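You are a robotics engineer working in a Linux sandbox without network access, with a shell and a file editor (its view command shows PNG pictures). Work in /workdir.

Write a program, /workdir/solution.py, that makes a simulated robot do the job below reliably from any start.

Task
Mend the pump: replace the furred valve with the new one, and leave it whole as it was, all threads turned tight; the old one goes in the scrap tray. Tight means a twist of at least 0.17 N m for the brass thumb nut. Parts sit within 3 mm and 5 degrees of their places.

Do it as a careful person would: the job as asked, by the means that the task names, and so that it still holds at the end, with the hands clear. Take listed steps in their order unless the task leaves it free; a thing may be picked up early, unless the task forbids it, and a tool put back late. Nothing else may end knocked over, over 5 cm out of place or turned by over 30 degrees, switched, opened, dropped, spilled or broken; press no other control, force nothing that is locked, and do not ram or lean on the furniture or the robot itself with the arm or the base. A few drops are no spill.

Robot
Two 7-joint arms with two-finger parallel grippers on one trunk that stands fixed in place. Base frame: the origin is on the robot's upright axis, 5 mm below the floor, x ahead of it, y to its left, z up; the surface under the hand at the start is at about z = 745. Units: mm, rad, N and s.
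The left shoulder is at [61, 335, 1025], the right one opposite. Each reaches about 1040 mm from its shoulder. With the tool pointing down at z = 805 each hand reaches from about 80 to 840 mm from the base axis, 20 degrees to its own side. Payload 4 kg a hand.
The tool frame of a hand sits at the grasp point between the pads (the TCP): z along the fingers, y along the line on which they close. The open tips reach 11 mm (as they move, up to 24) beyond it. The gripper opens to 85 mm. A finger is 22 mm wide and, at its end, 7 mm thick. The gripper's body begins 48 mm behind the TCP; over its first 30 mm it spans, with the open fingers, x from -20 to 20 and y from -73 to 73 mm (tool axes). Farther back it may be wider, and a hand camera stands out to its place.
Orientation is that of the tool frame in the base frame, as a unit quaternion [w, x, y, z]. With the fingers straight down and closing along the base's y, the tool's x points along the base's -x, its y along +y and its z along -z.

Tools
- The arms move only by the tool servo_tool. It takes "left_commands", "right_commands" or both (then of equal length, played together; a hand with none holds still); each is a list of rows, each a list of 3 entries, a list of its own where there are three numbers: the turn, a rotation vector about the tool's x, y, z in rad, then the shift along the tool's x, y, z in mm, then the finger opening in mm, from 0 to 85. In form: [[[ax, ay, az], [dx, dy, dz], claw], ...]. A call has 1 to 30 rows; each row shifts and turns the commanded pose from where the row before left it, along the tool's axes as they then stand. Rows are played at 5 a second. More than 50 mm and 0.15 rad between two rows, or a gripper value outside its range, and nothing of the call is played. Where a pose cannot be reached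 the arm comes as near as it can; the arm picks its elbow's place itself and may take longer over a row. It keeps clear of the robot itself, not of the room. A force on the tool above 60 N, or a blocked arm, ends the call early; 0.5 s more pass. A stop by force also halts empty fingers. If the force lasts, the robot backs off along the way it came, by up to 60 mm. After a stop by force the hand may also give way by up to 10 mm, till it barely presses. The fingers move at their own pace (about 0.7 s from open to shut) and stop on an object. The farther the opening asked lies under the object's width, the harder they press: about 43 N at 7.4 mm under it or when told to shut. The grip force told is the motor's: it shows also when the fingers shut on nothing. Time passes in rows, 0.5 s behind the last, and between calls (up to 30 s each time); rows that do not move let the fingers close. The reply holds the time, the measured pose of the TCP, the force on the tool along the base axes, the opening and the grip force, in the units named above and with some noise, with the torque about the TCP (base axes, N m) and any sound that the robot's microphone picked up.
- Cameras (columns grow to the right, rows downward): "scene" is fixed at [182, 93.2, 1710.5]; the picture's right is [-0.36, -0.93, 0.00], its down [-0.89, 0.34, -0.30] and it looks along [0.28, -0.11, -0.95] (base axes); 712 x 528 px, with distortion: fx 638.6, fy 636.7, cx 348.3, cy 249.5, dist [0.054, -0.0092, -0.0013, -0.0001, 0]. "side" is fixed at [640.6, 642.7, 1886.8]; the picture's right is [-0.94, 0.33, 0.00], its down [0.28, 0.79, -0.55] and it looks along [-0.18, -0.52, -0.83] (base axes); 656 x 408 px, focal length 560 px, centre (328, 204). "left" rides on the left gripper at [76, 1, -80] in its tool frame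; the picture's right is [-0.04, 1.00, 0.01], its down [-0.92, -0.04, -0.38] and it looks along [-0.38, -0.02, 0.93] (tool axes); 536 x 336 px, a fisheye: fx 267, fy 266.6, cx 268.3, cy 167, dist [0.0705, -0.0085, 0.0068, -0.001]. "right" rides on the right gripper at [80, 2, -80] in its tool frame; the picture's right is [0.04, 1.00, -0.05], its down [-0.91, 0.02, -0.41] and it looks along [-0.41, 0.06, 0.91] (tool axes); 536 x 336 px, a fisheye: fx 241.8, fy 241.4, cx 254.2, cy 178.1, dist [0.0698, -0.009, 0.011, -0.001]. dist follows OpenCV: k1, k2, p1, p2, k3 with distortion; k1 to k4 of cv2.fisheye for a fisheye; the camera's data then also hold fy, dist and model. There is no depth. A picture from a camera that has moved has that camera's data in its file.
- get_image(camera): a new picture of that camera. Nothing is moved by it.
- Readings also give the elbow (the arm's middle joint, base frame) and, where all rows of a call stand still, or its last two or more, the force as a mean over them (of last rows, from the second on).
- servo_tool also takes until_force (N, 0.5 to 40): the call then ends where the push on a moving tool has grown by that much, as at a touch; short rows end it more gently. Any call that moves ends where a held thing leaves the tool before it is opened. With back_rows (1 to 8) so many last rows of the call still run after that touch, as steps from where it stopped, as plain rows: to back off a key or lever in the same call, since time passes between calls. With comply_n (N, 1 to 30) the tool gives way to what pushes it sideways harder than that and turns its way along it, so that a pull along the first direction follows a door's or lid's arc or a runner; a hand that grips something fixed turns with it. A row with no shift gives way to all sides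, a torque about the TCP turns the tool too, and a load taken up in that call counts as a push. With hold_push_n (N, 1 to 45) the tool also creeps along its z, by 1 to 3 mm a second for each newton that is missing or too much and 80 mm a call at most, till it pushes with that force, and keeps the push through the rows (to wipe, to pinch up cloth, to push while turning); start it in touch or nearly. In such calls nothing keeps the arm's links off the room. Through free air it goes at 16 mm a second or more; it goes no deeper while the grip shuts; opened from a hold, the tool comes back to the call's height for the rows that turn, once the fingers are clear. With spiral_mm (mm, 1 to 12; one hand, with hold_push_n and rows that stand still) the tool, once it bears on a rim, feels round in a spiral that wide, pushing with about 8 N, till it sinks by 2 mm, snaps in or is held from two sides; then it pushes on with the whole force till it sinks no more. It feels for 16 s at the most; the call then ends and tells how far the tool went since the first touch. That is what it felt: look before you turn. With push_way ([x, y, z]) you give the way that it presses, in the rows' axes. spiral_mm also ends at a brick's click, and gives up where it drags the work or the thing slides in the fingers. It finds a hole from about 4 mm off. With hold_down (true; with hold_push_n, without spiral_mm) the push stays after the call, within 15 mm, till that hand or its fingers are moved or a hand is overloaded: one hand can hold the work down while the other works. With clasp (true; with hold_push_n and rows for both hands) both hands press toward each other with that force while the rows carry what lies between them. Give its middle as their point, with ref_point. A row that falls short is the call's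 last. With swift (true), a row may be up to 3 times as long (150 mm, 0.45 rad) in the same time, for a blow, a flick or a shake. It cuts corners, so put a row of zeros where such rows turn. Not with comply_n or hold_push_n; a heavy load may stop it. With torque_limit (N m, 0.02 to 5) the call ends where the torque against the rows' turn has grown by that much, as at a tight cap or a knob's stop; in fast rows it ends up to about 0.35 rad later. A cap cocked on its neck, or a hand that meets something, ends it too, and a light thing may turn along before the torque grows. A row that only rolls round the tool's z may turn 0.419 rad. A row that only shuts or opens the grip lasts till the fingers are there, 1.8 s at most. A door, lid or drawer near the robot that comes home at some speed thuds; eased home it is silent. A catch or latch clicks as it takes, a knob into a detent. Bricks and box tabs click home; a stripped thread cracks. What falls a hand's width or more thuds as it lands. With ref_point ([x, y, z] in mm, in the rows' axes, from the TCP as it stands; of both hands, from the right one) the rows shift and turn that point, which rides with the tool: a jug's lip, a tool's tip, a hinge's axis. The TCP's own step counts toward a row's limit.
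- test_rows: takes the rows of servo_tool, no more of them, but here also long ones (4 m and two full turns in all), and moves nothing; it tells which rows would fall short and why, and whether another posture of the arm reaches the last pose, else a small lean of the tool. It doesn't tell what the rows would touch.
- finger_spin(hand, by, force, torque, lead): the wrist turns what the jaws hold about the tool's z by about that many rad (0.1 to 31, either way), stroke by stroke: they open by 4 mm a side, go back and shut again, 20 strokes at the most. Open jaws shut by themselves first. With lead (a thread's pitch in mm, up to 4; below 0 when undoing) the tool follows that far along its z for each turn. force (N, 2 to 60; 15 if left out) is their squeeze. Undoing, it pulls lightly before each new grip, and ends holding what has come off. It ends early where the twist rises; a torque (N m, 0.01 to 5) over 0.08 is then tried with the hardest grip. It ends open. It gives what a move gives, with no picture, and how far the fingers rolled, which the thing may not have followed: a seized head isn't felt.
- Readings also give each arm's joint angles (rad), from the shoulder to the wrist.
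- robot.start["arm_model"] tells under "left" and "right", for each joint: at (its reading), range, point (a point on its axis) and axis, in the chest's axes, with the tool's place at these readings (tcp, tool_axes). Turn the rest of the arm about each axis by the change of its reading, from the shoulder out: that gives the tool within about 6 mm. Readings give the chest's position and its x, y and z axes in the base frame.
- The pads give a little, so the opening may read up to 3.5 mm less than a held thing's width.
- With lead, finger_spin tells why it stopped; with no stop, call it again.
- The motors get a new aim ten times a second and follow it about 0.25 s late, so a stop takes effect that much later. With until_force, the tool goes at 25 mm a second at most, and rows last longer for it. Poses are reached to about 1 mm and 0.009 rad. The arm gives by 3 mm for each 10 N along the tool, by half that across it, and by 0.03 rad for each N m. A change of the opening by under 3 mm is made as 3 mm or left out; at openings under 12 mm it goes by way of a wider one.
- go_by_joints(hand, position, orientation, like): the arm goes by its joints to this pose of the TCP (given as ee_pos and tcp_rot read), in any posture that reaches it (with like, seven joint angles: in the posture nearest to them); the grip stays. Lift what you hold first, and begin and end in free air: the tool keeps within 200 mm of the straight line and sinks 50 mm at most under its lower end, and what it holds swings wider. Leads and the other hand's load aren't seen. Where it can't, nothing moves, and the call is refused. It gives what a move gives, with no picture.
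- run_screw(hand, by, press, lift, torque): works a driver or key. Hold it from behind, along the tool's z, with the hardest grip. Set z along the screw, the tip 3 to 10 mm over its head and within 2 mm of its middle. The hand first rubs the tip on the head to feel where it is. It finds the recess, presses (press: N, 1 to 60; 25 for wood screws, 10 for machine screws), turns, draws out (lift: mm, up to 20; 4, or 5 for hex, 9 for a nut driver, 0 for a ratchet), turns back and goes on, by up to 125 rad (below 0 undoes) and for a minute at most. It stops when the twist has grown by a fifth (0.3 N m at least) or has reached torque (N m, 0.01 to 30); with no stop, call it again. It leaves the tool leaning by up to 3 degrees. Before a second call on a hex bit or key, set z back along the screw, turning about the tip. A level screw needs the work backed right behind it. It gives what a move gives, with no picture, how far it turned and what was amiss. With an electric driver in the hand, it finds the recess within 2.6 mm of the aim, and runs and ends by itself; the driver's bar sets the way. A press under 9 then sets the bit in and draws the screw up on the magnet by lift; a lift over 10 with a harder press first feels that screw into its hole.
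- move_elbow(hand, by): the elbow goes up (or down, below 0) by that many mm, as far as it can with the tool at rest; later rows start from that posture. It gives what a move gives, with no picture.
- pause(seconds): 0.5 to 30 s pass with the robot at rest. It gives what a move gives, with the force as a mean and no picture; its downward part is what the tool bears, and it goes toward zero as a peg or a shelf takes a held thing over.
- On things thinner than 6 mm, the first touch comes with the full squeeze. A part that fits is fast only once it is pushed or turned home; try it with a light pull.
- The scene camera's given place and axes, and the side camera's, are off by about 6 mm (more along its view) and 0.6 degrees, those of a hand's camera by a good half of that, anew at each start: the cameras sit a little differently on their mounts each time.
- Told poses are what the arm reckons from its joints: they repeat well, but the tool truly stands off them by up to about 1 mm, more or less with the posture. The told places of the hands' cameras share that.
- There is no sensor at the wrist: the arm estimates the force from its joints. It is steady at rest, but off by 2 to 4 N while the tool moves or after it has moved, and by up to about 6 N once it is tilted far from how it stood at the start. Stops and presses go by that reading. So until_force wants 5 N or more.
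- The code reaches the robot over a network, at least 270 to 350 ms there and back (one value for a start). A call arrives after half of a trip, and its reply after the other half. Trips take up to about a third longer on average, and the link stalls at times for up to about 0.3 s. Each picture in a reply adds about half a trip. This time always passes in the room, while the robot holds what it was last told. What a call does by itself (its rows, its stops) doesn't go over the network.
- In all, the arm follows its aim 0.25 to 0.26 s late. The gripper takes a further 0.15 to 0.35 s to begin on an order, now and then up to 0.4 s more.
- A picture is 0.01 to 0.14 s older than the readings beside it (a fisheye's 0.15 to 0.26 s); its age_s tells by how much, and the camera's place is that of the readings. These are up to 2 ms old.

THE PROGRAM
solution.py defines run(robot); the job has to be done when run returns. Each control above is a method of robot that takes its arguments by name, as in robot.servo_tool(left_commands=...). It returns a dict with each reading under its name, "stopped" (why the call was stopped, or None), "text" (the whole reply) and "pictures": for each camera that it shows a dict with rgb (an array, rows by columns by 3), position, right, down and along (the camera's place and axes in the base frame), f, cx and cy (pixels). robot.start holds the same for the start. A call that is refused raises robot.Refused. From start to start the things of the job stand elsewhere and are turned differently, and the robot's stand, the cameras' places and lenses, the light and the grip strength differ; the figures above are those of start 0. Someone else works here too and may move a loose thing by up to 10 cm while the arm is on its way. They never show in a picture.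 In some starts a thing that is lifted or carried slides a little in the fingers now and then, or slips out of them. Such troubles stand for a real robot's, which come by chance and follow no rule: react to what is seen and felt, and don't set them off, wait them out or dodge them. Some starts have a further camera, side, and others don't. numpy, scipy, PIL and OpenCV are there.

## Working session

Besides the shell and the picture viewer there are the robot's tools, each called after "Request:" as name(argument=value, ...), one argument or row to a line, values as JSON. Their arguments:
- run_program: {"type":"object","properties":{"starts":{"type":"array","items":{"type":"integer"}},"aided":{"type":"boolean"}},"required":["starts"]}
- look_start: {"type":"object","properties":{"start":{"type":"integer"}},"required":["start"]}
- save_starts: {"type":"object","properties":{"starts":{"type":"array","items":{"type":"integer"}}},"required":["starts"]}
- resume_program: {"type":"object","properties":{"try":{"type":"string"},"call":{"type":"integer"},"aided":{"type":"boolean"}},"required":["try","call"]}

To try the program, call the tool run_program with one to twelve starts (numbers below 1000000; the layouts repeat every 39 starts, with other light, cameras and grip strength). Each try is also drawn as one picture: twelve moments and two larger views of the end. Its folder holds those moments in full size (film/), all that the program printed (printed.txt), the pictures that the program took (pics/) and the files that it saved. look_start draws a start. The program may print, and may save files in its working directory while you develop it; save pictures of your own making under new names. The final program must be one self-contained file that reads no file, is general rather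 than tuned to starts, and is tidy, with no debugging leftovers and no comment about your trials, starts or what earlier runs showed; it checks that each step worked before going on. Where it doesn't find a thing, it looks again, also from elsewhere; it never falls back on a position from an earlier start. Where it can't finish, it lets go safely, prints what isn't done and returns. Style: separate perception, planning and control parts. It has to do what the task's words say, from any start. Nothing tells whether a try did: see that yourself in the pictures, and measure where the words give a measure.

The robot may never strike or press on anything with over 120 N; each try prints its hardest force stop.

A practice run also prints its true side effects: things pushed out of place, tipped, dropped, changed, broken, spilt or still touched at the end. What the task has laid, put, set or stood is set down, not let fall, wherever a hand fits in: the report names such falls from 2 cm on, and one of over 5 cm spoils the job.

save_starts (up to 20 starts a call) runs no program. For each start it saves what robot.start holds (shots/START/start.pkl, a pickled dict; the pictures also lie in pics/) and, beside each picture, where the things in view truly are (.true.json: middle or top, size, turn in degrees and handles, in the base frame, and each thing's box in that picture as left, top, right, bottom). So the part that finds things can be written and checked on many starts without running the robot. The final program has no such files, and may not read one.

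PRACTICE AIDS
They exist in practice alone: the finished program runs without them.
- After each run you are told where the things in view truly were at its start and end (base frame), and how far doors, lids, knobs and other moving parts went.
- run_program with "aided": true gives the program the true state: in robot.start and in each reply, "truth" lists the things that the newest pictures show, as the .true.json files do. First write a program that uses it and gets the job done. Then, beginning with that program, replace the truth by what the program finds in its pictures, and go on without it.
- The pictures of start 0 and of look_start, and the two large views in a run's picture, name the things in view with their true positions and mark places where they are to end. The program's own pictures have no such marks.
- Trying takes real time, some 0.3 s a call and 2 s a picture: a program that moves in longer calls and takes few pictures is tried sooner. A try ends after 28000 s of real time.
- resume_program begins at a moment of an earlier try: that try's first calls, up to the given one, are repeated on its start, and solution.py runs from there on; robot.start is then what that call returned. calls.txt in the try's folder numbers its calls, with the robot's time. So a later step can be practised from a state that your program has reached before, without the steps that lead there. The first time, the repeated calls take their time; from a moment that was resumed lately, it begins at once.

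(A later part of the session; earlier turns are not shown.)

```bash
cd /workdir && cat src/a_head.py src/b_perception.py
```

```text
"""Mend the pump: swap its furred valve for the new one and close it up again.

Lengths are in mm, angles in rad, places in the robot's base frame. A hand's
"tip" is the point midway between its finger ends. Its yaw is 0 when it points
down with its camera on the side of the robot; a tilt swings the wrist over to
the camera's side.
"""
import math
from dataclasses import dataclass, replace
from functools import partial
from typing import Callable, Optional

import cv2
import numpy as np
from scipy import ndimage
from scipy.optimize import least_squares
from scipy.spatial.transform import Rotation

UP = np.array([0.0, 0.0, 1.0])
TAU = 2 * math.pi


class Trouble(Exception):
    """A step did not work out."""


def rotation(vector):
    return Rotation.from_rotvec(vector).as_matrix()


def wrap(angle, period=TAU):
    return (angle + period / 2) % period - period / 2


def heading(angle):
    """Level unit vector, or one for each angle."""
    return np.stack([np.cos(angle), np.sin(angle), np.zeros_like(angle)], -1)


def around(count):
    return np.arange(count) * TAU / count


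def bearing(vector):
    return math.atan2(vector[1], vector[0])


def apart(a, b):
    """Distance as seen from above."""
    return np.linalg.norm(np.asarray(a)[..., :2] - np.asarray(b)[..., :2], axis=-1)


def at_height(point, z):
    return np.array([point[0], point[1], z], float)


# ---------------------------------------------------------------------------
# The things of the job, at their nominal size
# ---------------------------------------------------------------------------

ROUGH_BENCH = np.array([550.0, 0.0, 745.0])     # where the search begins

# Heights over the bench in the assembled pump.
SEAT_HEIGHT = 86.0
BODY_HEIGHT = 92.0
PLATE_HEIGHT = 105.3
THREAD_START = 111.6       # of the foot of a nut that has just caught
STUD_HEIGHT = 114.0
KNOB_HEIGHT = 136.2

BODY_RADIUS = 38.5
LUG_RADIUS = 12.0
BARB_REACH = 68.0
LUGS = 48.3 * heading(np.radians([0.0, 128.0, -128.0]))
THREAD_PITCH = 1.0

TRAY_SIZE = (99.0, 124.0)
TRAY_HEIGHT = 24.0
TRAY_FLOOR = 4.0


def brass_tone(rgb):
    return np.minimum(rgb[..., 0], 1.3 * rgb[..., 1]) - rgb[..., 2]


def light_tone(rgb):
    return rgb[..., :2].mean(-1)


def blue_tone(rgb):
    return np.maximum(rgb[..., 2] - rgb[..., 0], 0)


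def white_tone(rgb):
    """High on white, low on red, whatever the shade."""
    return 100 * np.minimum((rgb[..., 1] + 5) / (rgb[..., 0] + 5), 1)


@dataclass(frozen=True)
class Shape:
    """A loose part. It is known by round marks (holes or dots) on a level face."""
    name: str
    tone: Callable          # high on the face, low in a mark
    marks: np.ndarray       # their places, from the part's axis
    mark_radius: float
    rings: tuple            # the face shows at these distances from a mark
    face: float             # height of the face over the part's foot
    height: float
    radius: float
    grip_width: float
    grip_height: float      # of the finger tips over the foot
    symmetry: float         # it looks the same when turned by this
    least_score: float      # of a sighting that is worth a closer look

    def scaled(self, scale):
        lengths = ('marks', 'mark_radius', 'face', 'height', 'radius', 'grip_width', 'grip_height')
        return replace(self, rings=tuple(scale * ring for ring in self.rings),
                       **{name: scale * getattr(self, name) for name in lengths})

    def marks_at(self, foot, yaw):
        return foot + self.face * UP + self.marks @ rotation(yaw * UP).T


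NUT = Shape('thumb nut', light_tone, np.zeros((1, 3)), mark_radius=2.8, rings=(6.0, 8.5),
            face=14.3, height=14.3, radius=12.0, grip_width=23.4, grip_height=2.0,
            symmetry=TAU / 12, least_score=0.27)
NUT_ON_STUD = replace(NUT, tone=brass_tone)
HEAD = Shape('pump head', blue_tone, LUGS, mark_radius=3.3, rings=(7.0,),
             face=13.3, height=44.2, radius=BARB_REACH, grip_width=26.8, grip_height=19.0,
             symmetry=TAU, least_score=0.2)
NEW_VALVE = Shape('new valve', white_tone, 17.3 * heading(around(6) + TAU / 12), mark_radius=6.7,
                  rings=(8.6,), face=11.5, height=23.2, radius=27.0, grip_width=13.5,
                  grip_height=13.7, symmetry=TAU / 6, least_score=0.11)
OLD_VALVE = replace(NEW_VALVE, name='furred valve', tone=brass_tone, grip_height=14.2)


# ---------------------------------------------------------------------------
# Perception
# ---------------------------------------------------------------------------

RAY_SPREAD = 0.3
MOUNT_SPREAD = np.array([3.5] * 3 + [0.007] * 3)


class View:
    """A picture with its camera. `mount` corrects the camera's told place and axes."""

    def __init__(self, picture, mount=(0.0,) * 6, fingers=None):
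        self.rgb = picture['rgb'].astype(np.float32)
        self.told_position = np.array(picture['position'], float)
        self.told_axes = np.column_stack([picture[k] for k in ('right', 'down', 'along')])
        self.focal = np.array([picture['f'], picture.get('fy', picture['f'])])
        self.centre = np.array([picture['cx'], picture['cy']]) - 0.5
        self.dist = np.array(picture.get('dist', np.zeros(5)), float)
        self.fisheye = picture.get('model') == 'fisheye'
        self.fingers = fingers      # tip, axes and opening of the hand that bears the camera
        self.remount(mount)

    def remount(self, mount):
        self.position = self.told_position + self.told_axes @ mount[:3]
        self.axes = self.told_axes @ rotation(mount[3:])

    def project(self, points):
        x, y, z = np.moveaxis((points - self.position) @ self.axes, -1, 0)
        k = self.dist
        if self.fisheye:
            r = np.hypot(x, y) + 1e-9
            angle = np.arctan2(r, np.maximum(z, 0))
            gain = angle * np.polyval([*k[::-1], 1], angle ** 2) / r
            u, v = x * gain, y * gain
        else:
            x, y = x / np.maximum(z, 1), y / np.maximum(z, 1)
            x, y = np.clip(x, -2, 2), np.clip(y, -2, 2)
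            r2 = np.minimum(x * x + y * y, 1.0)
            gain = np.polyval([k[4], k[1], k[0], 1], r2)
            u = x * gain + 2 * k[2] * x * y + k[3] * (r2 + 2 * x * x)
            v = y * gain + 2 * k[3] * x * y + k[2] * (r2 + 2 * y * y)
        return np.stack([u, v], -1) * self.focal + self.centre

    def sees(self, points):
        """Whether the points lie in the picture and not behind the camera's own fingers."""
        pixels = self.project(points)
        seen = np.all((pixels > 1) & (pixels < np.array(self.rgb.shape[1::-1]) - 2), -1)
        if self.fingers:
            tip, axes, opening = self.fingers
            eye, rays = (self.position - tip) @ axes, (points - self.position) @ axes
            for side in (12.0, 0.0, -12.0):
                share = (side - eye[0]) / np.minimum(rays[..., 0], -1e-6)
                out = abs(eye[1] + share * rays[..., 1]) - opening / 2
                back = -(eye[2] + share * rays[..., 2])
                seen &= ~((share < 1) & (back > -1) & (out > -1) & (out < 14 + 1.2 * back))
        return seen

    def slide(self, point, z):
        """The point that is seen in the same direction, at another height."""
        ray = point - self.position
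        return self.position + ray * (z - self.position[2]) / ray[..., 2:]


class Grid:
    """Square cells on a level plane."""

    def __init__(self, centre, half, cell):
        self.cell = cell
        steps = np.arange(-int(half / cell), int(half / cell) + 1) * cell
        x, y = np.meshgrid(steps, steps, indexing='ij')
        self.points = centre + np.stack([x, y, np.zeros_like(x)], -1)

    def blur(self, layer, sigma):
        return cv2.GaussianBlur(np.float32(layer), (0, 0), sigma / self.cell)

    def shifted(self, layer, offset):
        """For each cell, the layer's value at that offset from it."""
        move = np.float32([[1, 0, -offset[1] / self.cell], [0, 1, -offset[0] / self.cell]])
        return cv2.warpAffine(np.float32(layer), move, layer.shape[1::-1])

    def gather(self, layer, offsets):
        return np.array([self.shifted(layer, offset) for offset in offsets])

    def value(self, layer, points):
        index = (np.atleast_2d(points) - self.points[0, 0])[:, :2] / self.cell
        return ndimage.map_coordinates(np.float32(layer), index.T, order=1, mode='nearest')

    def peaks(self, score, least, spacing):
        """Indices of the local maxima, best first."""
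        size = 2 * int(spacing / self.cell) + 1
        top = (score >= least) & (score == ndimage.maximum_filter(score, size))
        return sorted(map(tuple, np.argwhere(top)), key=lambda index: -score[index])


class Plan(Grid):
    """A picture redrawn on a level plane, as if seen from straight above."""

    def __init__(self, view, centre, half, cell):
        super().__init__(centre, half, cell)
        pixels = np.float32(view.project(self.points))
        self.rgb = np.maximum(cv2.remap(view.rgb, pixels, None, cv2.INTER_CUBIC), 0)
        self.seen = view.sees(self.points)

    def excess(self, more, less):
        """By what share one colour channel exceeds another."""
        a, b = self.rgb[..., 'rgb'.index(more)], self.rgb[..., 'rgb'.index(less)]
        return (a - b) / (a + b + 20)


class Ray:
    """The line of sight to a numbered point. It follows when its view is remounted."""

    def __init__(self, view, index, point):
        self.view, self.index = view, index
        direction = (point - view.position) @ view.axes
        self.direction = direction / np.linalg.norm(direction)

    def miss(self, point):
        return np.cross(self.view.axes @ self.direction, point - self.view.position)


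@dataclass(eq=False)
class Pose:
    foot: np.ndarray        # the middle of the thing's underside
    yaw: float
    tilt: float = 0.0
    score: float = 0.0      # how clearly it was seen


def best_turns(plan, score_at, yaws, least, spacing, height):
    """Sightings where score_at(yaw), a layer, is best over place and yaw."""
    best = np.full(plan.seen.shape, -np.inf, np.float32)
    best_yaw = np.zeros_like(best)
    for yaw in yaws:
        score = score_at(yaw)
        best_yaw[score > best] = yaw
        best = np.maximum(best, score)
    return [Pose(plan.points[i] - height * UP, float(best_yaw[i]), score=float(best[i]))
            for i in plan.peaks(best, least, spacing)]


def mark_score(plan, shape):
    """Near 1 where a cell is the middle of one of the shape's marks."""
    tone = plan.blur(shape.tone(plan.rgb), 0.7)
    face = plan.gather(tone, np.vstack([ring * heading(around(12)) for ring in shape.rings]))
    low = np.sort(face, 0)[1]
    score = (low - plan.blur(tone, 0.3 * shape.mark_radius)) / (abs(face.mean(0)) + 15)
    return np.clip(np.minimum(score, low / 25), 0, 1) * plan.seen


def brass_disc_score(plan, radius):
    """High where a cell is the middle of a disc of brass, which may glare white."""
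    rgb, ways = plan.blur(plan.rgb, 0.7), radius * heading(around(12))
    face = np.median(plan.gather(rgb, 0.65 * ways[::3]), 0)
    steps = [np.linalg.norm(plan.gather(rgb, far * ways) - face, axis=-1) for far in (1.05, 1.25)]
    rim = np.sort(np.maximum(*steps), 0)[2] / (0.15 * np.linalg.norm(face, axis=-1) + 30)
    return np.minimum(rim, np.maximum(brass_tone(face) / 80, (face[..., 1] - 160) / 80))


def find_pump(view, centre, half):
    """Sightings of the closed pump: a blue plate with two barbs and three brass nuts."""
    plate = Plan(view, centre + PLATE_HEIGHT * UP, half, 2.0)
    tops = Plan(view, centre + (PLATE_HEIGHT + NUT.face) * UP, half, 2.0)
    blue = plate.blur(np.clip((plate.excess('b', 'r') - 0.04) / 0.1, 0, 1), 2.5)
    disc = plate.gather(blue, 0.8 * BODY_RADIUS * heading(around(16))).mean(0)
    brass = tops.blur(np.clip(brass_tone(tops.rgb) / 45, 0, 1), 4.0)
    holes = tops.blur(ndimage.maximum_filter(mark_score(tops, NUT_ON_STUD), 3), 2.0)
    nut = brass * (0.5 + np.minimum(2 * holes, 0.5))

    def score_at(yaw):
        barbs = plate.gather(blue, 0.8 * BARB_REACH * heading(yaw + np.radians([90, -90])))
        gaps = plate.gather(blue, 0.8 * BARB_REACH * heading(yaw + np.radians([45, -45, 180])))
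        nuts = tops.gather(nut, LUGS @ rotation(yaw * UP).T)
        return disc * barbs.mean(0) * (1 - gaps.mean(0)) * nuts.mean(0)

    return best_turns(plate, score_at, around(72), 0.25, 40, PLATE_HEIGHT)


def find_parts(view, shape, centre, half):
    """Sightings of a loose part that stands upright at the height of `centre`."""
    plan = Plan(view, centre + shape.face * UP, half + shape.radius, 1.0)
    marks = mark_score(plan, shape)
    if len(shape.marks) == 1:
        score = np.minimum(marks, brass_disc_score(plan, shape.radius))
        return best_turns(plan, lambda yaw: score, [0.0], shape.least_score, 10, shape.face)
    marks = plan.blur(ndimage.maximum_filter(marks, 3), 1.0)
    yaws = np.arange(0, shape.symmetry, 1.5 / np.linalg.norm(shape.marks[0]))

    def score_at(yaw):
        scores = plan.gather(marks, shape.marks @ rotation(yaw * UP).T)
        return (scores.sum(0) - scores.max(0)) / (len(scores) - 1)

    return best_turns(plan, score_at, yaws, shape.least_score, shape.radius, shape.face)


def centre_mark(view, shape, guess, slack):
    """The exact middle of the mark within `slack` of the guess, or None."""
    plan = Plan(view, guess, slack + 1.3 * max(shape.rings), 0.4)
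    score = mark_score(plan, shape) * (apart(plan.points, guess) <= slack)
    peaks = plan.peaks(score, 0.15, slack)
    if not peaks:
        return None
    tone, middle = shape.tone(plan.rgb), plan.points[peaks[0]]
    for _ in range(3):
        distance = apart(plan.points, middle)
        face = np.percentile(tone[abs(distance - shape.rings[0]) < 0.5], 25)
        core = np.median(tone[distance < 0.6 * shape.mark_radius])
        depth = (face - tone) / max(face - core, 1)
        weight = np.clip(2 * depth - 0.5, 0, 1) * (distance < shape.rings[0]) + 1e-9
        middle = np.tensordot(weight, plan.points) / weight.sum()
    spread = np.cov(plan.points[..., :2].reshape(-1, 2).T, aweights=weight.ravel())
    short, long = 2 * np.sqrt(np.linalg.eigvalsh(spread))
    whole = long - short < 0.9 and abs(short - shape.mark_radius) < 1.3
    return middle if whole else None


def find_tray(view, centre, half):
    """Sightings of the red scrap tray; the yaw is that of its long side."""
    plan = Plan(view, centre + 0.8 * TRAY_HEIGHT * UP, half + TRAY_SIZE[1], 3.0)
    red = plan.excess('r', 'g') - 0.5 * abs(plan.excess('g', 'b'))
    red = np.clip((red - 0.1) / 0.08, 0, 1) * plan.seen
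    offsets = Grid(np.zeros(3), 0.8 * TRAY_SIZE[1], plan.cell).points

    def score_at(yaw):
        out = np.max(abs(offsets @ rotation(yaw * UP))[..., :2] - np.flip(TRAY_SIZE) / 2, -1)
        inside, border = (out > -20) & (out < 0), (out > 0) & (out < 14)
        kernel = inside / inside.sum() - border / border.sum()
        return cv2.filter2D(np.float32(red), -1, np.float32(kernel))

    return best_turns(plan, score_at, around(36) / 2, 0.6, 60, 0.8 * TRAY_HEIGHT)


def measure_marks(view, shape, foot, yaw, slack):
    """Rays to those marks of a part that show whole, near where they should be."""
    rays = []
    for index, guess in enumerate(shape.marks_at(foot, yaw)):
        point = centre_mark(view, shape, guess, slack) if view.sees(guess) else None
        if point is not None:
            rays.append(Ray(view, index, point))
    return rays


def misses(rays, points):
    """By how much each ray passes its point, softened so that a stray ray does little harm."""
    off = np.array([ray.miss(points[ray.index]) for ray in rays]) / RAY_SPREAD
    return (off / (1 + (off ** 2).sum(1, keepdims=True) / 4) ** 0.25).ravel()


def typical_miss(rays, points):
    return np.median([np.linalg.norm(ray.miss(points[ray.index])) for ray in rays])


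def calibrate(rays, guess, felt):
    """A hand camera's mount, and the points that it saw from several poses.

    `felt` holds the heights of points that are known by touch, by their index.
    """
    def residuals(x):
        for view in {ray.view for ray in rays}:
            view.remount(x[:6] * MOUNT_SPREAD)
        points = guess + x[6:].reshape(-1, 3)
        heights = [(points[index, 2] - z) / 0.2 for index, z in felt.items()]
        return np.concatenate([misses(rays, points), x[:6], x[6:] / 30, heights])

    x = least_squares(residuals, np.zeros(6 + guess.size)).x
    residuals(x)
    return x[:6] * MOUNT_SPREAD, guess + x[6:].reshape(-1, 3)


def fit_pose(rays, shape, guess, spread):
    """The pose of a part that suits the rays to its marks, and their typical miss.

    `spread` tells how far the guess may be off sideways and in height.
    """
    spreads = np.array([spread[0], spread[0], spread[1], 0.1, 0.1, 0.3])
    marks = shape.marks_at(np.zeros(3), guess.yaw) - shape.face * UP

    def points(x):
        step = x * spreads
        return guess.foot + shape.face * UP + step[:3] + marks @ rotation(step[3:]).T

    x = least_squares(lambda x: np.concatenate([misses(rays, points(x)), x]), np.zeros(6)).x
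    step = x * spreads
    pose = Pose(guess.foot + step[:3], guess.yaw + step[5], math.hypot(*step[3:5]))
    return pose, typical_miss(rays, points(x))


def fit_lugs(points):
    """Axis, yaw and size of the pump whose nuts are at these points."""
    model, seen = ((p - p.mean(0))[:, :2] @ [1, 1j] for p in (LUGS, points))
    factor = np.vdot(model, seen) / np.vdot(model, model)
    yaw, scale = float(np.angle(factor)), float(abs(factor))
    return (points - scale * LUGS @ rotation(yaw * UP).T).mean(0), yaw, scale


def behind_pump(view, points, foot):
    """Whether the pump may hide these points."""
    return np.any([apart(view.slide(points, foot[2] + height), foot) < radius for height, radius
                   in ((30, 42), (60, 45), (80, 66), (100, 74), (120, 66))], 0)


def largest_patch(mask):
    labels, count = ndimage.label(mask)
    return labels == 1 + np.argmax(np.bincount(labels.ravel())[1:]) if count else mask


class BenchMap(Grid):
    """Where the bench round the pump is bare."""

    HALF = 400.0

    def __init__(self, pump_foot):
        super().__init__(pump_foot, self.HALF, 2.0)
        self.centre = pump_foot
        self.looks = np.zeros(self.points.shape[:2])
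        self.bare_looks = np.zeros_like(self.looks)

    def add(self, view):
        """Count what has the bench's one smooth colour as bare. New looks weigh most."""
        plan = Plan(view, self.centre, self.HALF, self.cell)
        seen = ndimage.binary_erosion(plan.seen, iterations=5)
        seen &= apart(plan.points, view.position) < 1.5 * (view.position[2] - self.centre[2])
        seen &= ~behind_pump(view, plan.points, self.centre)
        logs = np.log(plan.blur(plan.rgb, 2.4) + 15)
        light, colour = logs[..., 1], logs[..., ::2] - logs[..., 1:2]
        slope = (np.hypot(*np.gradient(light, self.cell))
                 + 2 * np.hypot(*np.gradient(colour, self.cell, axis=(0, 1))).max(-1))
        smooth = ndimage.binary_opening(slope < 0.014, iterations=2)
        bench = largest_patch(smooth & seen & (light > math.log(75)))
        if not bench.any():
            return
        like = np.linalg.norm(colour - np.median(colour[bench], 0), axis=-1) < 0.12
        like &= abs(light - np.median(light[bench])) < 0.5
        labels = ndimage.label(smooth)[0]
        votes = np.bincount(labels.ravel(), (seen * (like - 0.6)).ravel())
        bare = smooth & (votes > 20)[labels]
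        self.looks[seen] = 0.6 * self.looks[seen] + 1
        self.bare_looks[seen] = 0.6 * self.bare_looks[seen] + bare[seen]

    def room(self):
        """For each cell, how far bare bench reaches round it; below 0 where it is not bare."""
        bare = self.bare_looks > 0.62 * self.looks
        labels = ndimage.label(~bare, np.ones((3, 3)))[0]
        bare |= (np.bincount(labels.ravel()) < 40)[labels]
        bare = largest_patch(ndimage.binary_opening(bare, iterations=3))
        inside, outside = (ndimage.distance_transform_edt(mask) for mask in (bare, ~bare))
        return self.cell * (inside - outside)

    def outline(self):
        """The bare bench together with the small things that stand on it."""
        return self.cell * ndimage.distance_transform_edt(self.room() > -100) > 90
```

```bash
cd /workdir && cat src/c_planning.py
```

```text
# ---------------------------------------------------------------------------
# Planning
# ---------------------------------------------------------------------------

TIP_LENGTH = 24.0           # from the TCP to the ends of nearly shut fingers
FINGER_WIDTH = 22.0
WRIST_LENGTH = 333.5        # from the finger ends to the wrist joint
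ARM_LENGTH = 731.0          # from the shoulder to the wrist joint, just short of straight
ARM_FOLDED = 270.0
YAW_RANGE = 2.75            # either side of the wrist's middle position
POINTING_DOWN = np.diag([-1.0, 1.0, -1.0])
GRIP_PLAY = 10.0            # how much wider than a part the fingers open


@dataclass
class Pump:
    """The pump as one arm has measured it."""
    foot: np.ndarray
    yaw: float
    scale: float
    studs: np.ndarray

    def level(self, height):
        return self.foot[2] + self.scale * height

    def on_axis(self, height):
        return at_height(self.foot, self.level(height))

    def on_stud(self, index, height):
        return at_height(self.studs[index], self.level(height))

    def columns(self, closed):
        """Upright cylinders (x, y, radius, bottom, top) that enclose the pump."""
        top = PLATE_HEIGHT + NUT.height + 3 if closed else STUD_HEIGHT
        columns = [(self.foot, BODY_RADIUS, 0, PLATE_HEIGHT)]
        columns += [(stud, LUG_RADIUS, 70, top) for stud in self.studs]
        if closed:
            barbs = self.foot + (BARB_REACH - 10) * heading(self.yaw + np.radians([90, -90]))
            columns += [(barb, 12, BODY_HEIGHT, PLATE_HEIGHT) for barb in barbs]
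            columns += [(self.foot, HEAD.grip_width / 2, 0, KNOB_HEIGHT)]
        return [(*place[:2], self.scale * radius, self.level(low), self.level(high))
                for place, radius, low, high in columns]


@dataclass(eq=False)
class Part:
    shape: Shape
    pose: Pose                          # where it was last known to be
    fitted: bool = True                 # whether it sits in the pump
    fallen: bool = False                # whether it lies as it fell
    spot: Optional[np.ndarray] = None   # its place on the bench

    def columns(self, foot):
        x, y, z = foot
        return [(x, y, self.shape.radius, z, z + self.shape.face),
                (x, y, self.shape.grip_width / 2, z, z + self.shape.height)]


def hand_axes(yaw, tilt):
    return rotation(yaw * UP) @ rotation([0, -tilt, 0]) @ POINTING_DOWN


class Reach:
    """What one arm can get at, and how its hand has to stand there."""

    def __init__(self, side):
        self.sign = 1 if side == 'left' else -1
        self.shoulder = np.array([60.0, 330.0 * self.sign, 1025.0])
        self.rest = np.array([430.0, 580.0 * self.sign, 1040.0])

    def span(self, tips):
        return np.linalg.norm(tips + WRIST_LENGTH * UP - self.shoulder, axis=-1)

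    def shortfall(self, tips):
        """By how much the upright hand fails to reach these places."""
        span = self.span(tips)
        return np.maximum(0, np.maximum(span - ARM_LENGTH, ARM_FOLDED - span))

    def middle_yaw(self, tip):
        return bearing(tip - self.shoulder) + self.sign * math.pi

    def nearest_yaw(self, tip, yaw):
        """The yaw in the wrist's range that faces most nearly the given way."""
        middle = self.middle_yaw(tip)
        return middle + np.clip(wrap(yaw - middle), -YAW_RANGE, YAW_RANGE)

    def lean(self, tip, pointing):
        """The turn by which a hand that points this way has to lean over to get so far."""
        way = tip - self.shoulder
        length = np.linalg.norm(way)
        cosine = (length ** 2 + WRIST_LENGTH ** 2 - ARM_LENGTH ** 2) / (2 * length * WRIST_LENGTH)
        angle = math.acos(pointing @ way / length) - math.acos(np.clip(cosine, -1, 1))
        pivot = np.cross(pointing, way)
        return max(0.0, angle) * pivot / np.linalg.norm(pivot)

    def axes(self, tip, yaw, tilt):
        axes = hand_axes(yaw, tilt)
        return rotation(self.lean(tip, axes[:, 2])) @ axes

    def strain(self, tip, yaw, tilt):
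        """High where the wrist is twisted too far, or tilted too far along the arm."""
        twist, pointing = abs(yaw - self.middle_yaw(tip)), hand_axes(yaw, tilt)[:, 2]
        along_arm = abs(pointing @ heading(bearing(tip - self.shoulder)))
        return (twist + 1000 * max(0, twist - YAW_RANGE) + 1000 * max(0, along_arm - 0.6)
                + 300 * np.linalg.norm(self.lean(tip, pointing)))

    def least_turn(self, tip, yaw, symmetry, start):
        """Of the yaws that are like this one, the nearest to `start` in the wrist's range."""
        middle = self.middle_yaw(tip)
        spare = max(0.0, YAW_RANGE - symmetry / 2)
        start = np.clip(start, middle - spare, middle + spare)
        return start + wrap(yaw - start, symmetry)


def hand_spheres(tip, axes, opening):
    """Middles and radii of spheres that enclose fingers, wrist and camera."""
    half = opening / 2
    fingers = ((half + 2, 10, 9), (half + 5, 30, 12), (half + 16, 55, 18), (40, 85, 22))
    wrist = [(0, 0, -125, 42), (0, 0, -170, 46), (80, 0, -112, 25), (75, 0, -185, 45)]
    spheres = np.array(wrist + [(0, side * y, -back, radius)
                                for side in (1, -1) for y, back, radius in fingers])
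    return tip + spheres[:, :3] @ axes.T, spheres[:, 3]


def grip_point(shape, foot, tilt):
    """Where the tip goes to grip a part. The corners of tilted fingers need more height."""
    return foot + (shape.grip_height + FINGER_WIDTH / 2 * abs(math.sin(tilt))) * UP


def marks_hidden(shape, turn):
    """How badly a part that is held at this turn against the hand hides its marks."""
    facing = -shape.marks @ heading(-turn) / (np.linalg.norm(shape.marks[0]) + 1e-9)
    return 1 - np.sort(facing)[-2:][0]


class Surroundings:
    """What a hand or a part has to keep clear of."""

    def __init__(self, bench, columns):
        self.bench, self.room = bench, bench.room()
        self.columns = np.array(columns)

    def stance_cost(self, reach, shape, foot, yaw, tilt):
        """High where the hand comes near a thing, hangs over unknown ground or is strained."""
        tip = grip_point(shape, foot, tilt)
        middles, radii = hand_spheres(tip, reach.axes(tip, yaw, tilt), shape.grip_width + GRIP_PLAY)
        across = apart(middles[:, None], self.columns) - self.columns[:, 2]
        z = middles[:, 2:]
        upward = np.maximum(self.columns[:, 3] - z, z - self.columns[:, 4])
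        clearance = (np.hypot(np.maximum(across, 0), np.maximum(upward, 0)) - radii[:, None]).min()
        overhang = (radii - self.bench.value(self.room, middles)).max()
        return (4 * max(0, 20 - clearance) + 30 * max(0, 5 - clearance) + 0.2 * max(0, overhang)
                + reach.strain(tip, yaw, tilt))

    def stance_to_grip(self, reach, part, dislike):
        """The best yaw and tilt for gripping a loose part; `dislike` rates a yaw besides."""
        shape, pose = part.shape, part.pose
        middle = reach.middle_yaw(pose.foot)

        def cost(stance):
            yaw, tilt = stance
            return (self.stance_cost(reach, shape, pose.foot, yaw, tilt) + dislike(yaw)
                    + 30 * marks_hidden(shape, pose.yaw - yaw) + 100 * (tilt > 0) + 100 * tilt)

        yaws = middle + wrap(pose.yaw + around(12) - middle)
        return min(((yaw, tilt) for yaw in yaws for tilt in (0.0, 0.2, 0.35, 0.5)), key=cost)

    def yaw_to_set_down(self, reach, shape, foot, tilt, start):
        """The best yaw for setting a part down, for a hand that now has the yaw `start`."""
        middle = reach.middle_yaw(foot)
        return min(middle + wrap(start + around(36) - middle), key=lambda yaw:
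                   self.stance_cost(reach, shape, foot, yaw, tilt) + 15 * abs(yaw - start))

    def parking_spot(self, radius, source, reaches):
        """Bare bench for a thing of this radius: near where it comes from, with room all round."""
        points, room = self.bench.points, self.room
        for column in self.columns:
            room = np.minimum(room, apart(points, column) - column[2])
        spare = room - max(radius, 30)
        cost = 2 * np.maximum(0, 25 - spare) + 0.25 * apart(points, source)
        for reach, weight in zip(reaches, (10, 1)):
            cost += weight * reach.shortfall(points + 1.3 * KNOB_HEIGHT * UP)
        cost[(spare < 3) | (apart(points, self.bench.centre) < 135)] = np.inf
        if not np.isfinite(cost.min()):
            raise Trouble('there is no free place on the bench')
        return points[np.unravel_index(np.argmin(cost), cost.shape)]
```

```bash
cd /workdir && sed -n 1,420p src/d_control.py
```

```text
# ---------------------------------------------------------------------------
# Control: one hand
# ---------------------------------------------------------------------------

SHUT, OPEN = 0.0, 85.0
TOUCH_FORCE = 5.0
ARM_GIVE = 1.2              # mm for each N, at the most
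ROW_SHIFT, ROW_TURN, ROW_ROLL, CALL_ROWS = 48.0, 0.145, 0.41, 30    # what servo_tool takes


@dataclass
class Leg:
    """One straight piece of a hand's way. What is left out stays as it is."""
    to: Optional[np.ndarray] = None
    rise: float = 0.0
    yaw: Optional[float] = None
    tilt: Optional[float] = None
    opening: Optional[float] = None
    pace: float = 35.0      # mm a row
    roll: float = 0.125     # rad a row


@dataclass
class Hold:
    """How a part sits in the fingers."""
    part: Part
    height: float           # of the tip over the part's foot
    turn: float             # of the part against the hand


class Hand:
    """Moves one hand and reads its senses."""

    def __init__(self, robot, side):
        self.robot, self.side, self.reach = robot, side, Reach(side)
        self.reply = robot.start
        self.opening = min(OPEN, self.width)
        self.mount = np.zeros(6)
        self.pump = None
        self.hold = None
        self.adopt_pose()

    def reading(self, name):
        return np.array(self.reply[f'{self.side}_{name}'], float)

    @property
    def width(self):
        return float(self.reading('gripper_width'))

    @property
    def axes(self):
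        return Rotation.from_quat(np.roll(self.reading('tcp_rot'), -1)).as_matrix()

    @property
    def tip(self):
        return self.reading('ee_pos') + TIP_LENGTH * self.axes[:, 2]

    @property
    def yaw(self):
        turn = self.axes @ POINTING_DOWN
        yaw = math.atan2(turn[1, 0] - turn[0, 1], turn[0, 0] + turn[1, 1])
        rough = self.reach.middle_yaw(self.tip) - self.reach.sign * self.reading('joint angles')[6]
        return rough + wrap(yaw - rough)

    @property
    def is_folded(self):
        return self.reading('joint angles')[1] < 0

    @property
    def travel_height(self):
        """A height of the tip at which hand and load pass over everything."""
        if self.pump is None:
            return ROUGH_BENCH[2] + KNOB_HEIGHT + 50
        return self.pump.level(KNOB_HEIGHT) + (18 if self.hold else 30)

    def look(self):
        picture = self.robot.get_image(camera=self.side)['pictures'][self.side]
        return View(picture, self.mount, (self.tip, self.axes, self.width))

    def adopt_pose(self):
        """Take the measured pose for the aim: the commanded pose, from which rows count."""
        self.aim, self.aim_axes = self.reading('ee_pos'), self.axes
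        self.goal, self.goal_yaw = self.tip, self.yaw
        upright = self.reach.axes(self.goal, self.goal_yaw, 0.0)
        self.goal_tilt = -Rotation.from_matrix(upright.T @ self.axes).as_rotvec()[1]
        self.doubt = np.full(6, 2.0)    # of the aim, against that of one reading

    def rows_to(self, tip, yaw, tilt):
        """Rows that take the aim to this stance: one, if the limits allow it."""
        axes = self.reach.axes(tip, yaw, tilt)
        shift = tip - TIP_LENGTH * axes[:, 2] - self.aim
        turn = Rotation.from_matrix(self.aim_axes.T @ axes).as_rotvec()
        count = max(np.linalg.norm(shift) / ROW_SHIFT, np.linalg.norm(turn) / ROW_TURN, 1)
        if count > 1 and np.linalg.norm(shift) < 0.5 and np.linalg.norm(turn[:2]) < 0.004:
            turn[:2] = 0
            count = abs(turn[2]) / ROW_ROLL
        count, rows = math.ceil(count), []
        for _ in range(count):
            step = np.round(shift / count @ self.aim_axes, 1)   # as the robot rounds it
            rows.append([(turn / count).tolist(), step.tolist(), self.opening])
            self.aim = self.aim + self.aim_axes @ step
            self.aim_axes = self.aim_axes @ rotation(turn / count)
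        self.goal, self.goal_yaw, self.goal_tilt = tip, yaw, tilt
        return rows

    def rows_for(self, leg):
        tip, yaw, tilt = self.goal, self.goal_yaw, self.goal_tilt
        shift = (0 if leg.to is None else leg.to - tip) + leg.rise * UP
        roll = 0 if leg.yaw is None else leg.yaw - yaw
        swing = 0 if leg.tilt is None else leg.tilt - tilt
        self.opening = float(self.opening if leg.opening is None else leg.opening)
        count = math.ceil(max(np.linalg.norm(shift) / leg.pace, math.hypot(roll, swing) / leg.roll))
        if count == 0:
            return [[[0.0] * 3, [0.0] * 3, self.opening]]
        return [row for share in np.arange(1, count + 1) / count for row in
                self.rows_to(tip + share * shift, yaw + share * roll, tilt + share * swing)]

    def play(self, legs, **stop):
        """Send the legs to the robot; tell why it stopped early, if it did."""
        rows = [row for leg in legs for row in self.rows_for(leg)]
        for first in range(0, len(rows), CALL_ROWS):
            commands = {f'{self.side}_commands': rows[first:first + CALL_ROWS]}
            self.reply = self.robot.servo_tool(**commands, **stop)
            if self.reply['stopped'] or self.has_lost_hold():
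                break
        return self.reply['stopped'] or ''

    def has_lost_hold(self):
        return (self.hold is not None and self.opening == SHUT
                and self.width < 0.5 * self.hold.part.shape.grip_width)

    def move(self, *legs, bound=False, **stop):
        """Go along the legs; tell whether the stop that was asked for ended them.

        A bound hand is held off its aim by what it grips.
        """
        start = self.goal
        why = self.play(legs, **stop)
        if self.has_lost_hold():
            part, self.hold = self.hold.part, None
            self.adopt_pose()
            if not part.fitted:
                part.fallen, part.pose = True, Pose(at_height(self.tip, self.pump.foot[2]), 0.0)
            raise Trouble(f'the {part.shape.name} slipped out of the fingers')
        if 'asked' in why and 'until_force' in stop:
            way = (self.goal - start) / np.linalg.norm(self.goal - start)
            self.rows_to(start + way * (way @ (self.tip - start)), self.goal_yaw, self.goal_tilt)
            self.doubt[:3] += 3 * abs(way)
        elif why:
            self.adopt_pose()
            if 'asked' not in why:
                raise Trouble(why)
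        elif not bound:
            self.settle()
        return bool(why)

    def settle(self):
        """Wait for a free hand to arrive, and keep the reckoning of its aim true."""
        if np.linalg.norm(self.aim - self.reading('ee_pos')) > 1.5:
            self.move(Leg(), Leg(), bound=True)
        shift = self.reading('ee_pos') - self.aim
        turn = Rotation.from_matrix(self.aim_axes.T @ self.axes).as_rotvec()
        if np.linalg.norm(shift) > 5:
            self.adopt_pose()
            raise Trouble(f'the {self.side} arm falls short of its aim')
        gain = self.doubt / (self.doubt + 1)
        self.aim = self.aim + gain[:3] * shift
        self.aim_axes = self.aim_axes @ rotation(gain[3:] * turn)
        self.doubt = gain + 0.02

    def travel(self, tip, yaw=None, tilt=0.0, opening=None):
        """Go to a place: up, across above everything, and down."""
        if yaw is None:
            middle = self.reach.middle_yaw(tip)
            yaw = np.clip(self.goal_yaw, middle - YAW_RANGE, middle + YAW_RANGE)
        height = self.travel_height
        legs = [Leg(to=at_height(tip, max(tip[2], height)), yaw=yaw, tilt=tilt, opening=opening)]
        if self.goal[2] < height - 2:
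            legs = [Leg(to=at_height(self.goal, height), pace=30), Leg(), *legs]
        if tip[2] < height:
            legs = [*legs, Leg(), Leg(to=tip, pace=25)]
        self.move(*legs)

    def hover(self, point, yaw=None, higher=0.0):
        """Go above a place to look at it; empty fingers open out of the picture."""
        self.travel(at_height(point, self.travel_height + higher), yaw,
                    opening=None if self.hold else OPEN)

    def approach(self, tip, pace=5.0, force=TOUCH_FORCE, near=0.0):
        """Go straight there, or till something is in the way; tell whether it was.

        The force reading wanders, so a stop that is not `near` counts only if it comes again.
        """
        left = math.inf
        while self.move(Leg(to=tip, pace=pace), until_force=force):
            before, left = left, np.linalg.norm(tip - self.goal)
            if left < near + 0.5 or left > before - 1:
                return True
        return False

    def feel(self, expected, slack, force=TOUCH_FORCE):
        """Go down till the hand bears on something; tell by how much that is too high."""
        depth = slack + ARM_GIVE * force
        if not self.approach(at_height(self.goal, expected - depth), 1.5, force, depth + slack):
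            raise Trouble('nothing was felt under the hand')
        return self.tip[2] - expected

    def touch_top(self, point, slack, yaw=None):
        """The height of what is at about this point, by the shut fingers."""
        self.travel(point + (slack + 4) * UP, yaw, opening=SHUT)
        return point[2] + self.feel(point[2], slack)

    def grip(self, part):
        """Shut the fingers; tell whether the part is between them."""
        shape, pose, opening = part.shape, part.pose, self.opening
        self.move(Leg(opening=SHUT), bound=True)
        if abs(self.width - shape.grip_width) > 3.5:
            self.move(Leg(opening=opening))
            return False
        self.hold = Hold(part, self.tip[2] - pose.foot[2], pose.yaw - self.yaw)
        return True

    def release(self):
        self.move(Leg(opening=min(OPEN, self.width + GRIP_PLAY)), bound=True)
        self.hold = None

    def unfold(self):
        """Bring a shoulder that is bent over backward into the posture with the longer reach."""
        joints = self.reading('joint angles').tolist()
        like = [wrap(joints[0] + math.pi), -joints[1], wrap(joints[2] + math.pi), *joints[3:]]
        try:
            self.reply = self.robot.go_by_joints(
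                hand=self.side, position=self.reading('ee_pos').tolist(),
                orientation=self.reading('tcp_rot').tolist(), like=like)
        except self.robot.Refused:
            return
        self.adopt_pose()

    def rest(self):
        if np.linalg.norm(self.goal - self.reach.rest) > 5:
            self.travel(self.reach.rest)
        if self.is_folded:
            self.unfold()


# ---------------------------------------------------------------------------
# Control: the state of the work
# ---------------------------------------------------------------------------

class Work:
    """The two hands, of which one works at a time, and what is known of the things."""

    def __init__(self, robot):
        self.robot = robot
        self.hand, self.other_hand = Hand(robot, 'left'), Hand(robot, 'right')
        self.bench = self.tray = None
        self.nuts = []
        self.head = self.old_valve = self.new_valve = None
        self.blocked = []   # columns where something unseen stood in the way

    @property
    def pump(self):
        return self.hand.pump

    def use(self, hand):
        if hand is not self.hand:
            self.hand, self.other_hand = hand, self.hand
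        self.other_hand.rest()
        if hand.is_folded:
            hand.rest()
        return hand

    def hand_for(self, *places):
        """The hand that gets best at these places, the first above all; at a tie, that at work."""
        return min((self.hand, self.other_hand),
                   key=lambda hand: [round(hand.reach.shortfall(place) / 2) for place in places])

    def others(self, part):
        return [other for other in (*self.nuts, self.head, self.old_valve, self.new_valve)
                if other is not part]

    def surroundings(self, part):
        """What is in this part's way: the pump, the other parts and the places kept for them."""
        columns = self.pump.columns(self.head.fitted) + self.blocked
        for other in self.others(part):
            foot = other.spot if other.fitted else other.pose.foot
            if foot is not None:
                columns += other.columns(foot)
        return Surroundings(self.bench, columns)

    def parking_spot(self, part, next_hand):
        spot = self.surroundings(part).parking_spot(
            part.shape.radius, part.pose.foot, (next_hand.reach, self.hand.reach))
        return at_height(spot, self.pump.foot[2])

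    def is_perched(self, part):
        """Whether a part has fallen onto something else than the bench."""
        return part.fallen and part.pose.foot[2] > self.pump.foot[2] + 2

    def facing_pump(self, place):
        """The yaw at which the camera sees this place from the side away from the pump."""
        return self.hand.reach.nearest_yaw(place, bearing(self.pump.foot - place))


# ---------------------------------------------------------------------------
# Control: finding things
# ---------------------------------------------------------------------------

# Stances for looking at the nuts: twist of the wrist; height over them, way back and aside.
SURVEY = ((2.6, 110, 20, 0), (1.75, 40, 0, 25), (0.9, 110, 30, 0), (0.0, 40, 25, -20),
          (-0.9, 110, 30, 0), (-1.75, 40, -15, 0), (-2.6, 50, 20, 25))


def wide_views(work):
    """Sets of views of the whole bench: at the start, with the arms aside, from the hands."""
    robot, hands = work.robot, (work.hand, work.other_hand)
    yield [View(picture) for picture in robot.start['pictures'].values()]
    for hand in hands:
        hand.rest()
    yield [View(robot.get_image(camera=name)['pictures'][name])
           for name in robot.start['pictures'] if name not in ('left', 'right')]
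    for hand in hands:
        for x in (450, 600):
            place = np.array([x, 120 * hand.reach.sign, hand.reach.rest[2]])
            work.use(hand).travel(place, hand.reach.nearest_yaw(place, 0.0), opening=OPEN)
            yield [hand.look()]


def sight_pump(work):
    """Bring a hand over the pump, trying first where most cameras agree; tell its pose."""
    for views in wide_views(work):
        sightings = [pose for view in views for pose in find_pump(view, ROUGH_BENCH, 450)]
        while sightings:
            group = max(([other for other in sightings if apart(pose.foot, other.foot) < 40]
                         for pose in sightings), key=lambda poses: sum(p.score for p in poses))
            sightings = [pose for pose in sightings if pose not in group]
            foot = np.median([pose.foot for pose in group], 0)
            hand = work.use(min((work.hand, work.other_hand), key=lambda h: h.reach.span(foot)))
            yaw = hand.reach.nearest_yaw(foot, 0.0)
            hand.travel(foot + 250 * UP - 20 * heading(yaw), yaw, opening=OPEN)
            for pose in find_pump(hand.look(), foot, 130):
                return pose
    raise Trouble('no pump is in sight')


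def survey(hand, tops, felt):
    """Look at the nuts from all round, to measure their tops and the hand's own camera."""
    middle = hand.reach.middle_yaw(tops.mean(0))
    way = math.copysign(1, hand.goal_yaw - middle)
    rays = []
    for twist, height, back, aside in SURVEY:
        yaw = middle + way * twist
        hand.travel(tops.mean(0) + rotation(yaw * UP) @ [-back, aside, height], yaw, opening=OPEN)
        view = hand.look()
        for index in np.flatnonzero(view.sees(tops)):
            point = centre_mark(view, NUT_ON_STUD, tops[index], 14)
            rays += [] if point is None else [Ray(view, index, point)]
        if rays:
            hand.mount, tops = calibrate(rays, tops, felt)
    counts = np.bincount([ray.index for ray in rays], minlength=len(tops))
    if counts.min() < 3 or typical_miss(rays, tops) > 1:
        hand.mount = np.zeros(6)
        raise Trouble('the thumb nuts could not be measured')
    return rays, tops


def measure_pump(work):
    """Find the pump, and get its place by sight and its heights by touch."""
    pose = sight_pump(work)
    hand = work.hand
    tops = HEAD.marks_at(pose.foot + (BODY_HEIGHT + NUT.face) * UP, pose.yaw)
    rays, tops = survey(hand, tops, {})
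    hand.mount, tops = calibrate(rays, tops, {1: hand.touch_top(tops[1], 12)})
    axis, yaw, scale = fit_lugs(tops)
    foot = at_height(axis, tops[:, 2].min() - scale * (PLATE_HEIGHT + NUT.face))
    hand.pump = Pump(foot, yaw, scale, tops)
    knob = hand.touch_top(hand.pump.on_axis(KNOB_HEIGHT), 4)
    views = list(dict.fromkeys(ray.view for ray in rays))
    work.bench = BenchMap(foot)
    for view in views:
        work.bench.add(view)
    spot = Surroundings(work.bench, hand.pump.columns(True)).parking_spot(0, foot, [hand.reach])
    bench = hand.touch_top(spot, 6, work.facing_pump(spot))
    hand.pump = Pump(at_height(axis, bench), yaw, (knob - bench) / KNOB_HEIGHT, tops)
    if abs(hand.pump.scale - scale) > 0.03:
        raise Trouble('the size of the pump as felt is not the one seen')
    take_stock(work, views)


def take_stock(work, views):
    """List the parts, with first guesses for the places of those that lie about."""
    pump = work.pump
    nut, head, old, new = (shape.scaled(pump.scale) for shape in (NUT, HEAD, OLD_VALVE, NEW_VALVE))

    def clearest(find):
        poses = [pose for view in views for pose in find(view)]
        return max(poses, key=lambda pose: pose.score, default=Pose(pump.foot, 0.0))

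    work.nuts = [Part(nut, Pose(top - nut.height * UP, 0.0)) for top in pump.studs]
    work.head = Part(head, Pose(pump.on_axis(BODY_HEIGHT), pump.yaw))
    work.old_valve = Part(old, Pose(pump.on_axis(SEAT_HEIGHT), pump.yaw))
    work.new_valve = Part(new, clearest(lambda view: find_parts(view, new, pump.foot, 300)), False)
    work.tray = clearest(lambda view: find_tray(view, pump.foot, 250))


def show_other_hand(work):
    """Let the other arm measure the pump too, since each reckons places a little differently."""
    pump = work.pump
    hand = work.use(work.other_hand)
    hand.pump = pump
    try:
        _, tops = survey(hand, pump.studs, dict(enumerate(pump.studs[:, 2])))
        axis, yaw, _ = fit_lugs(tops)
        knob = at_height(axis, pump.level(KNOB_HEIGHT))
        higher = 0.0 if hand.reach.shortfall(knob) > 5 else hand.touch_top(knob, 4) - knob[2]
        hand.pump = Pump(at_height(axis, pump.foot[2] + higher), yaw, pump.scale, tops + higher * UP)
    except Trouble as trouble:
        print(f'The {hand.side} arm goes by the measures of the other one: {trouble}.')
    work.use(work.other_hand)
```

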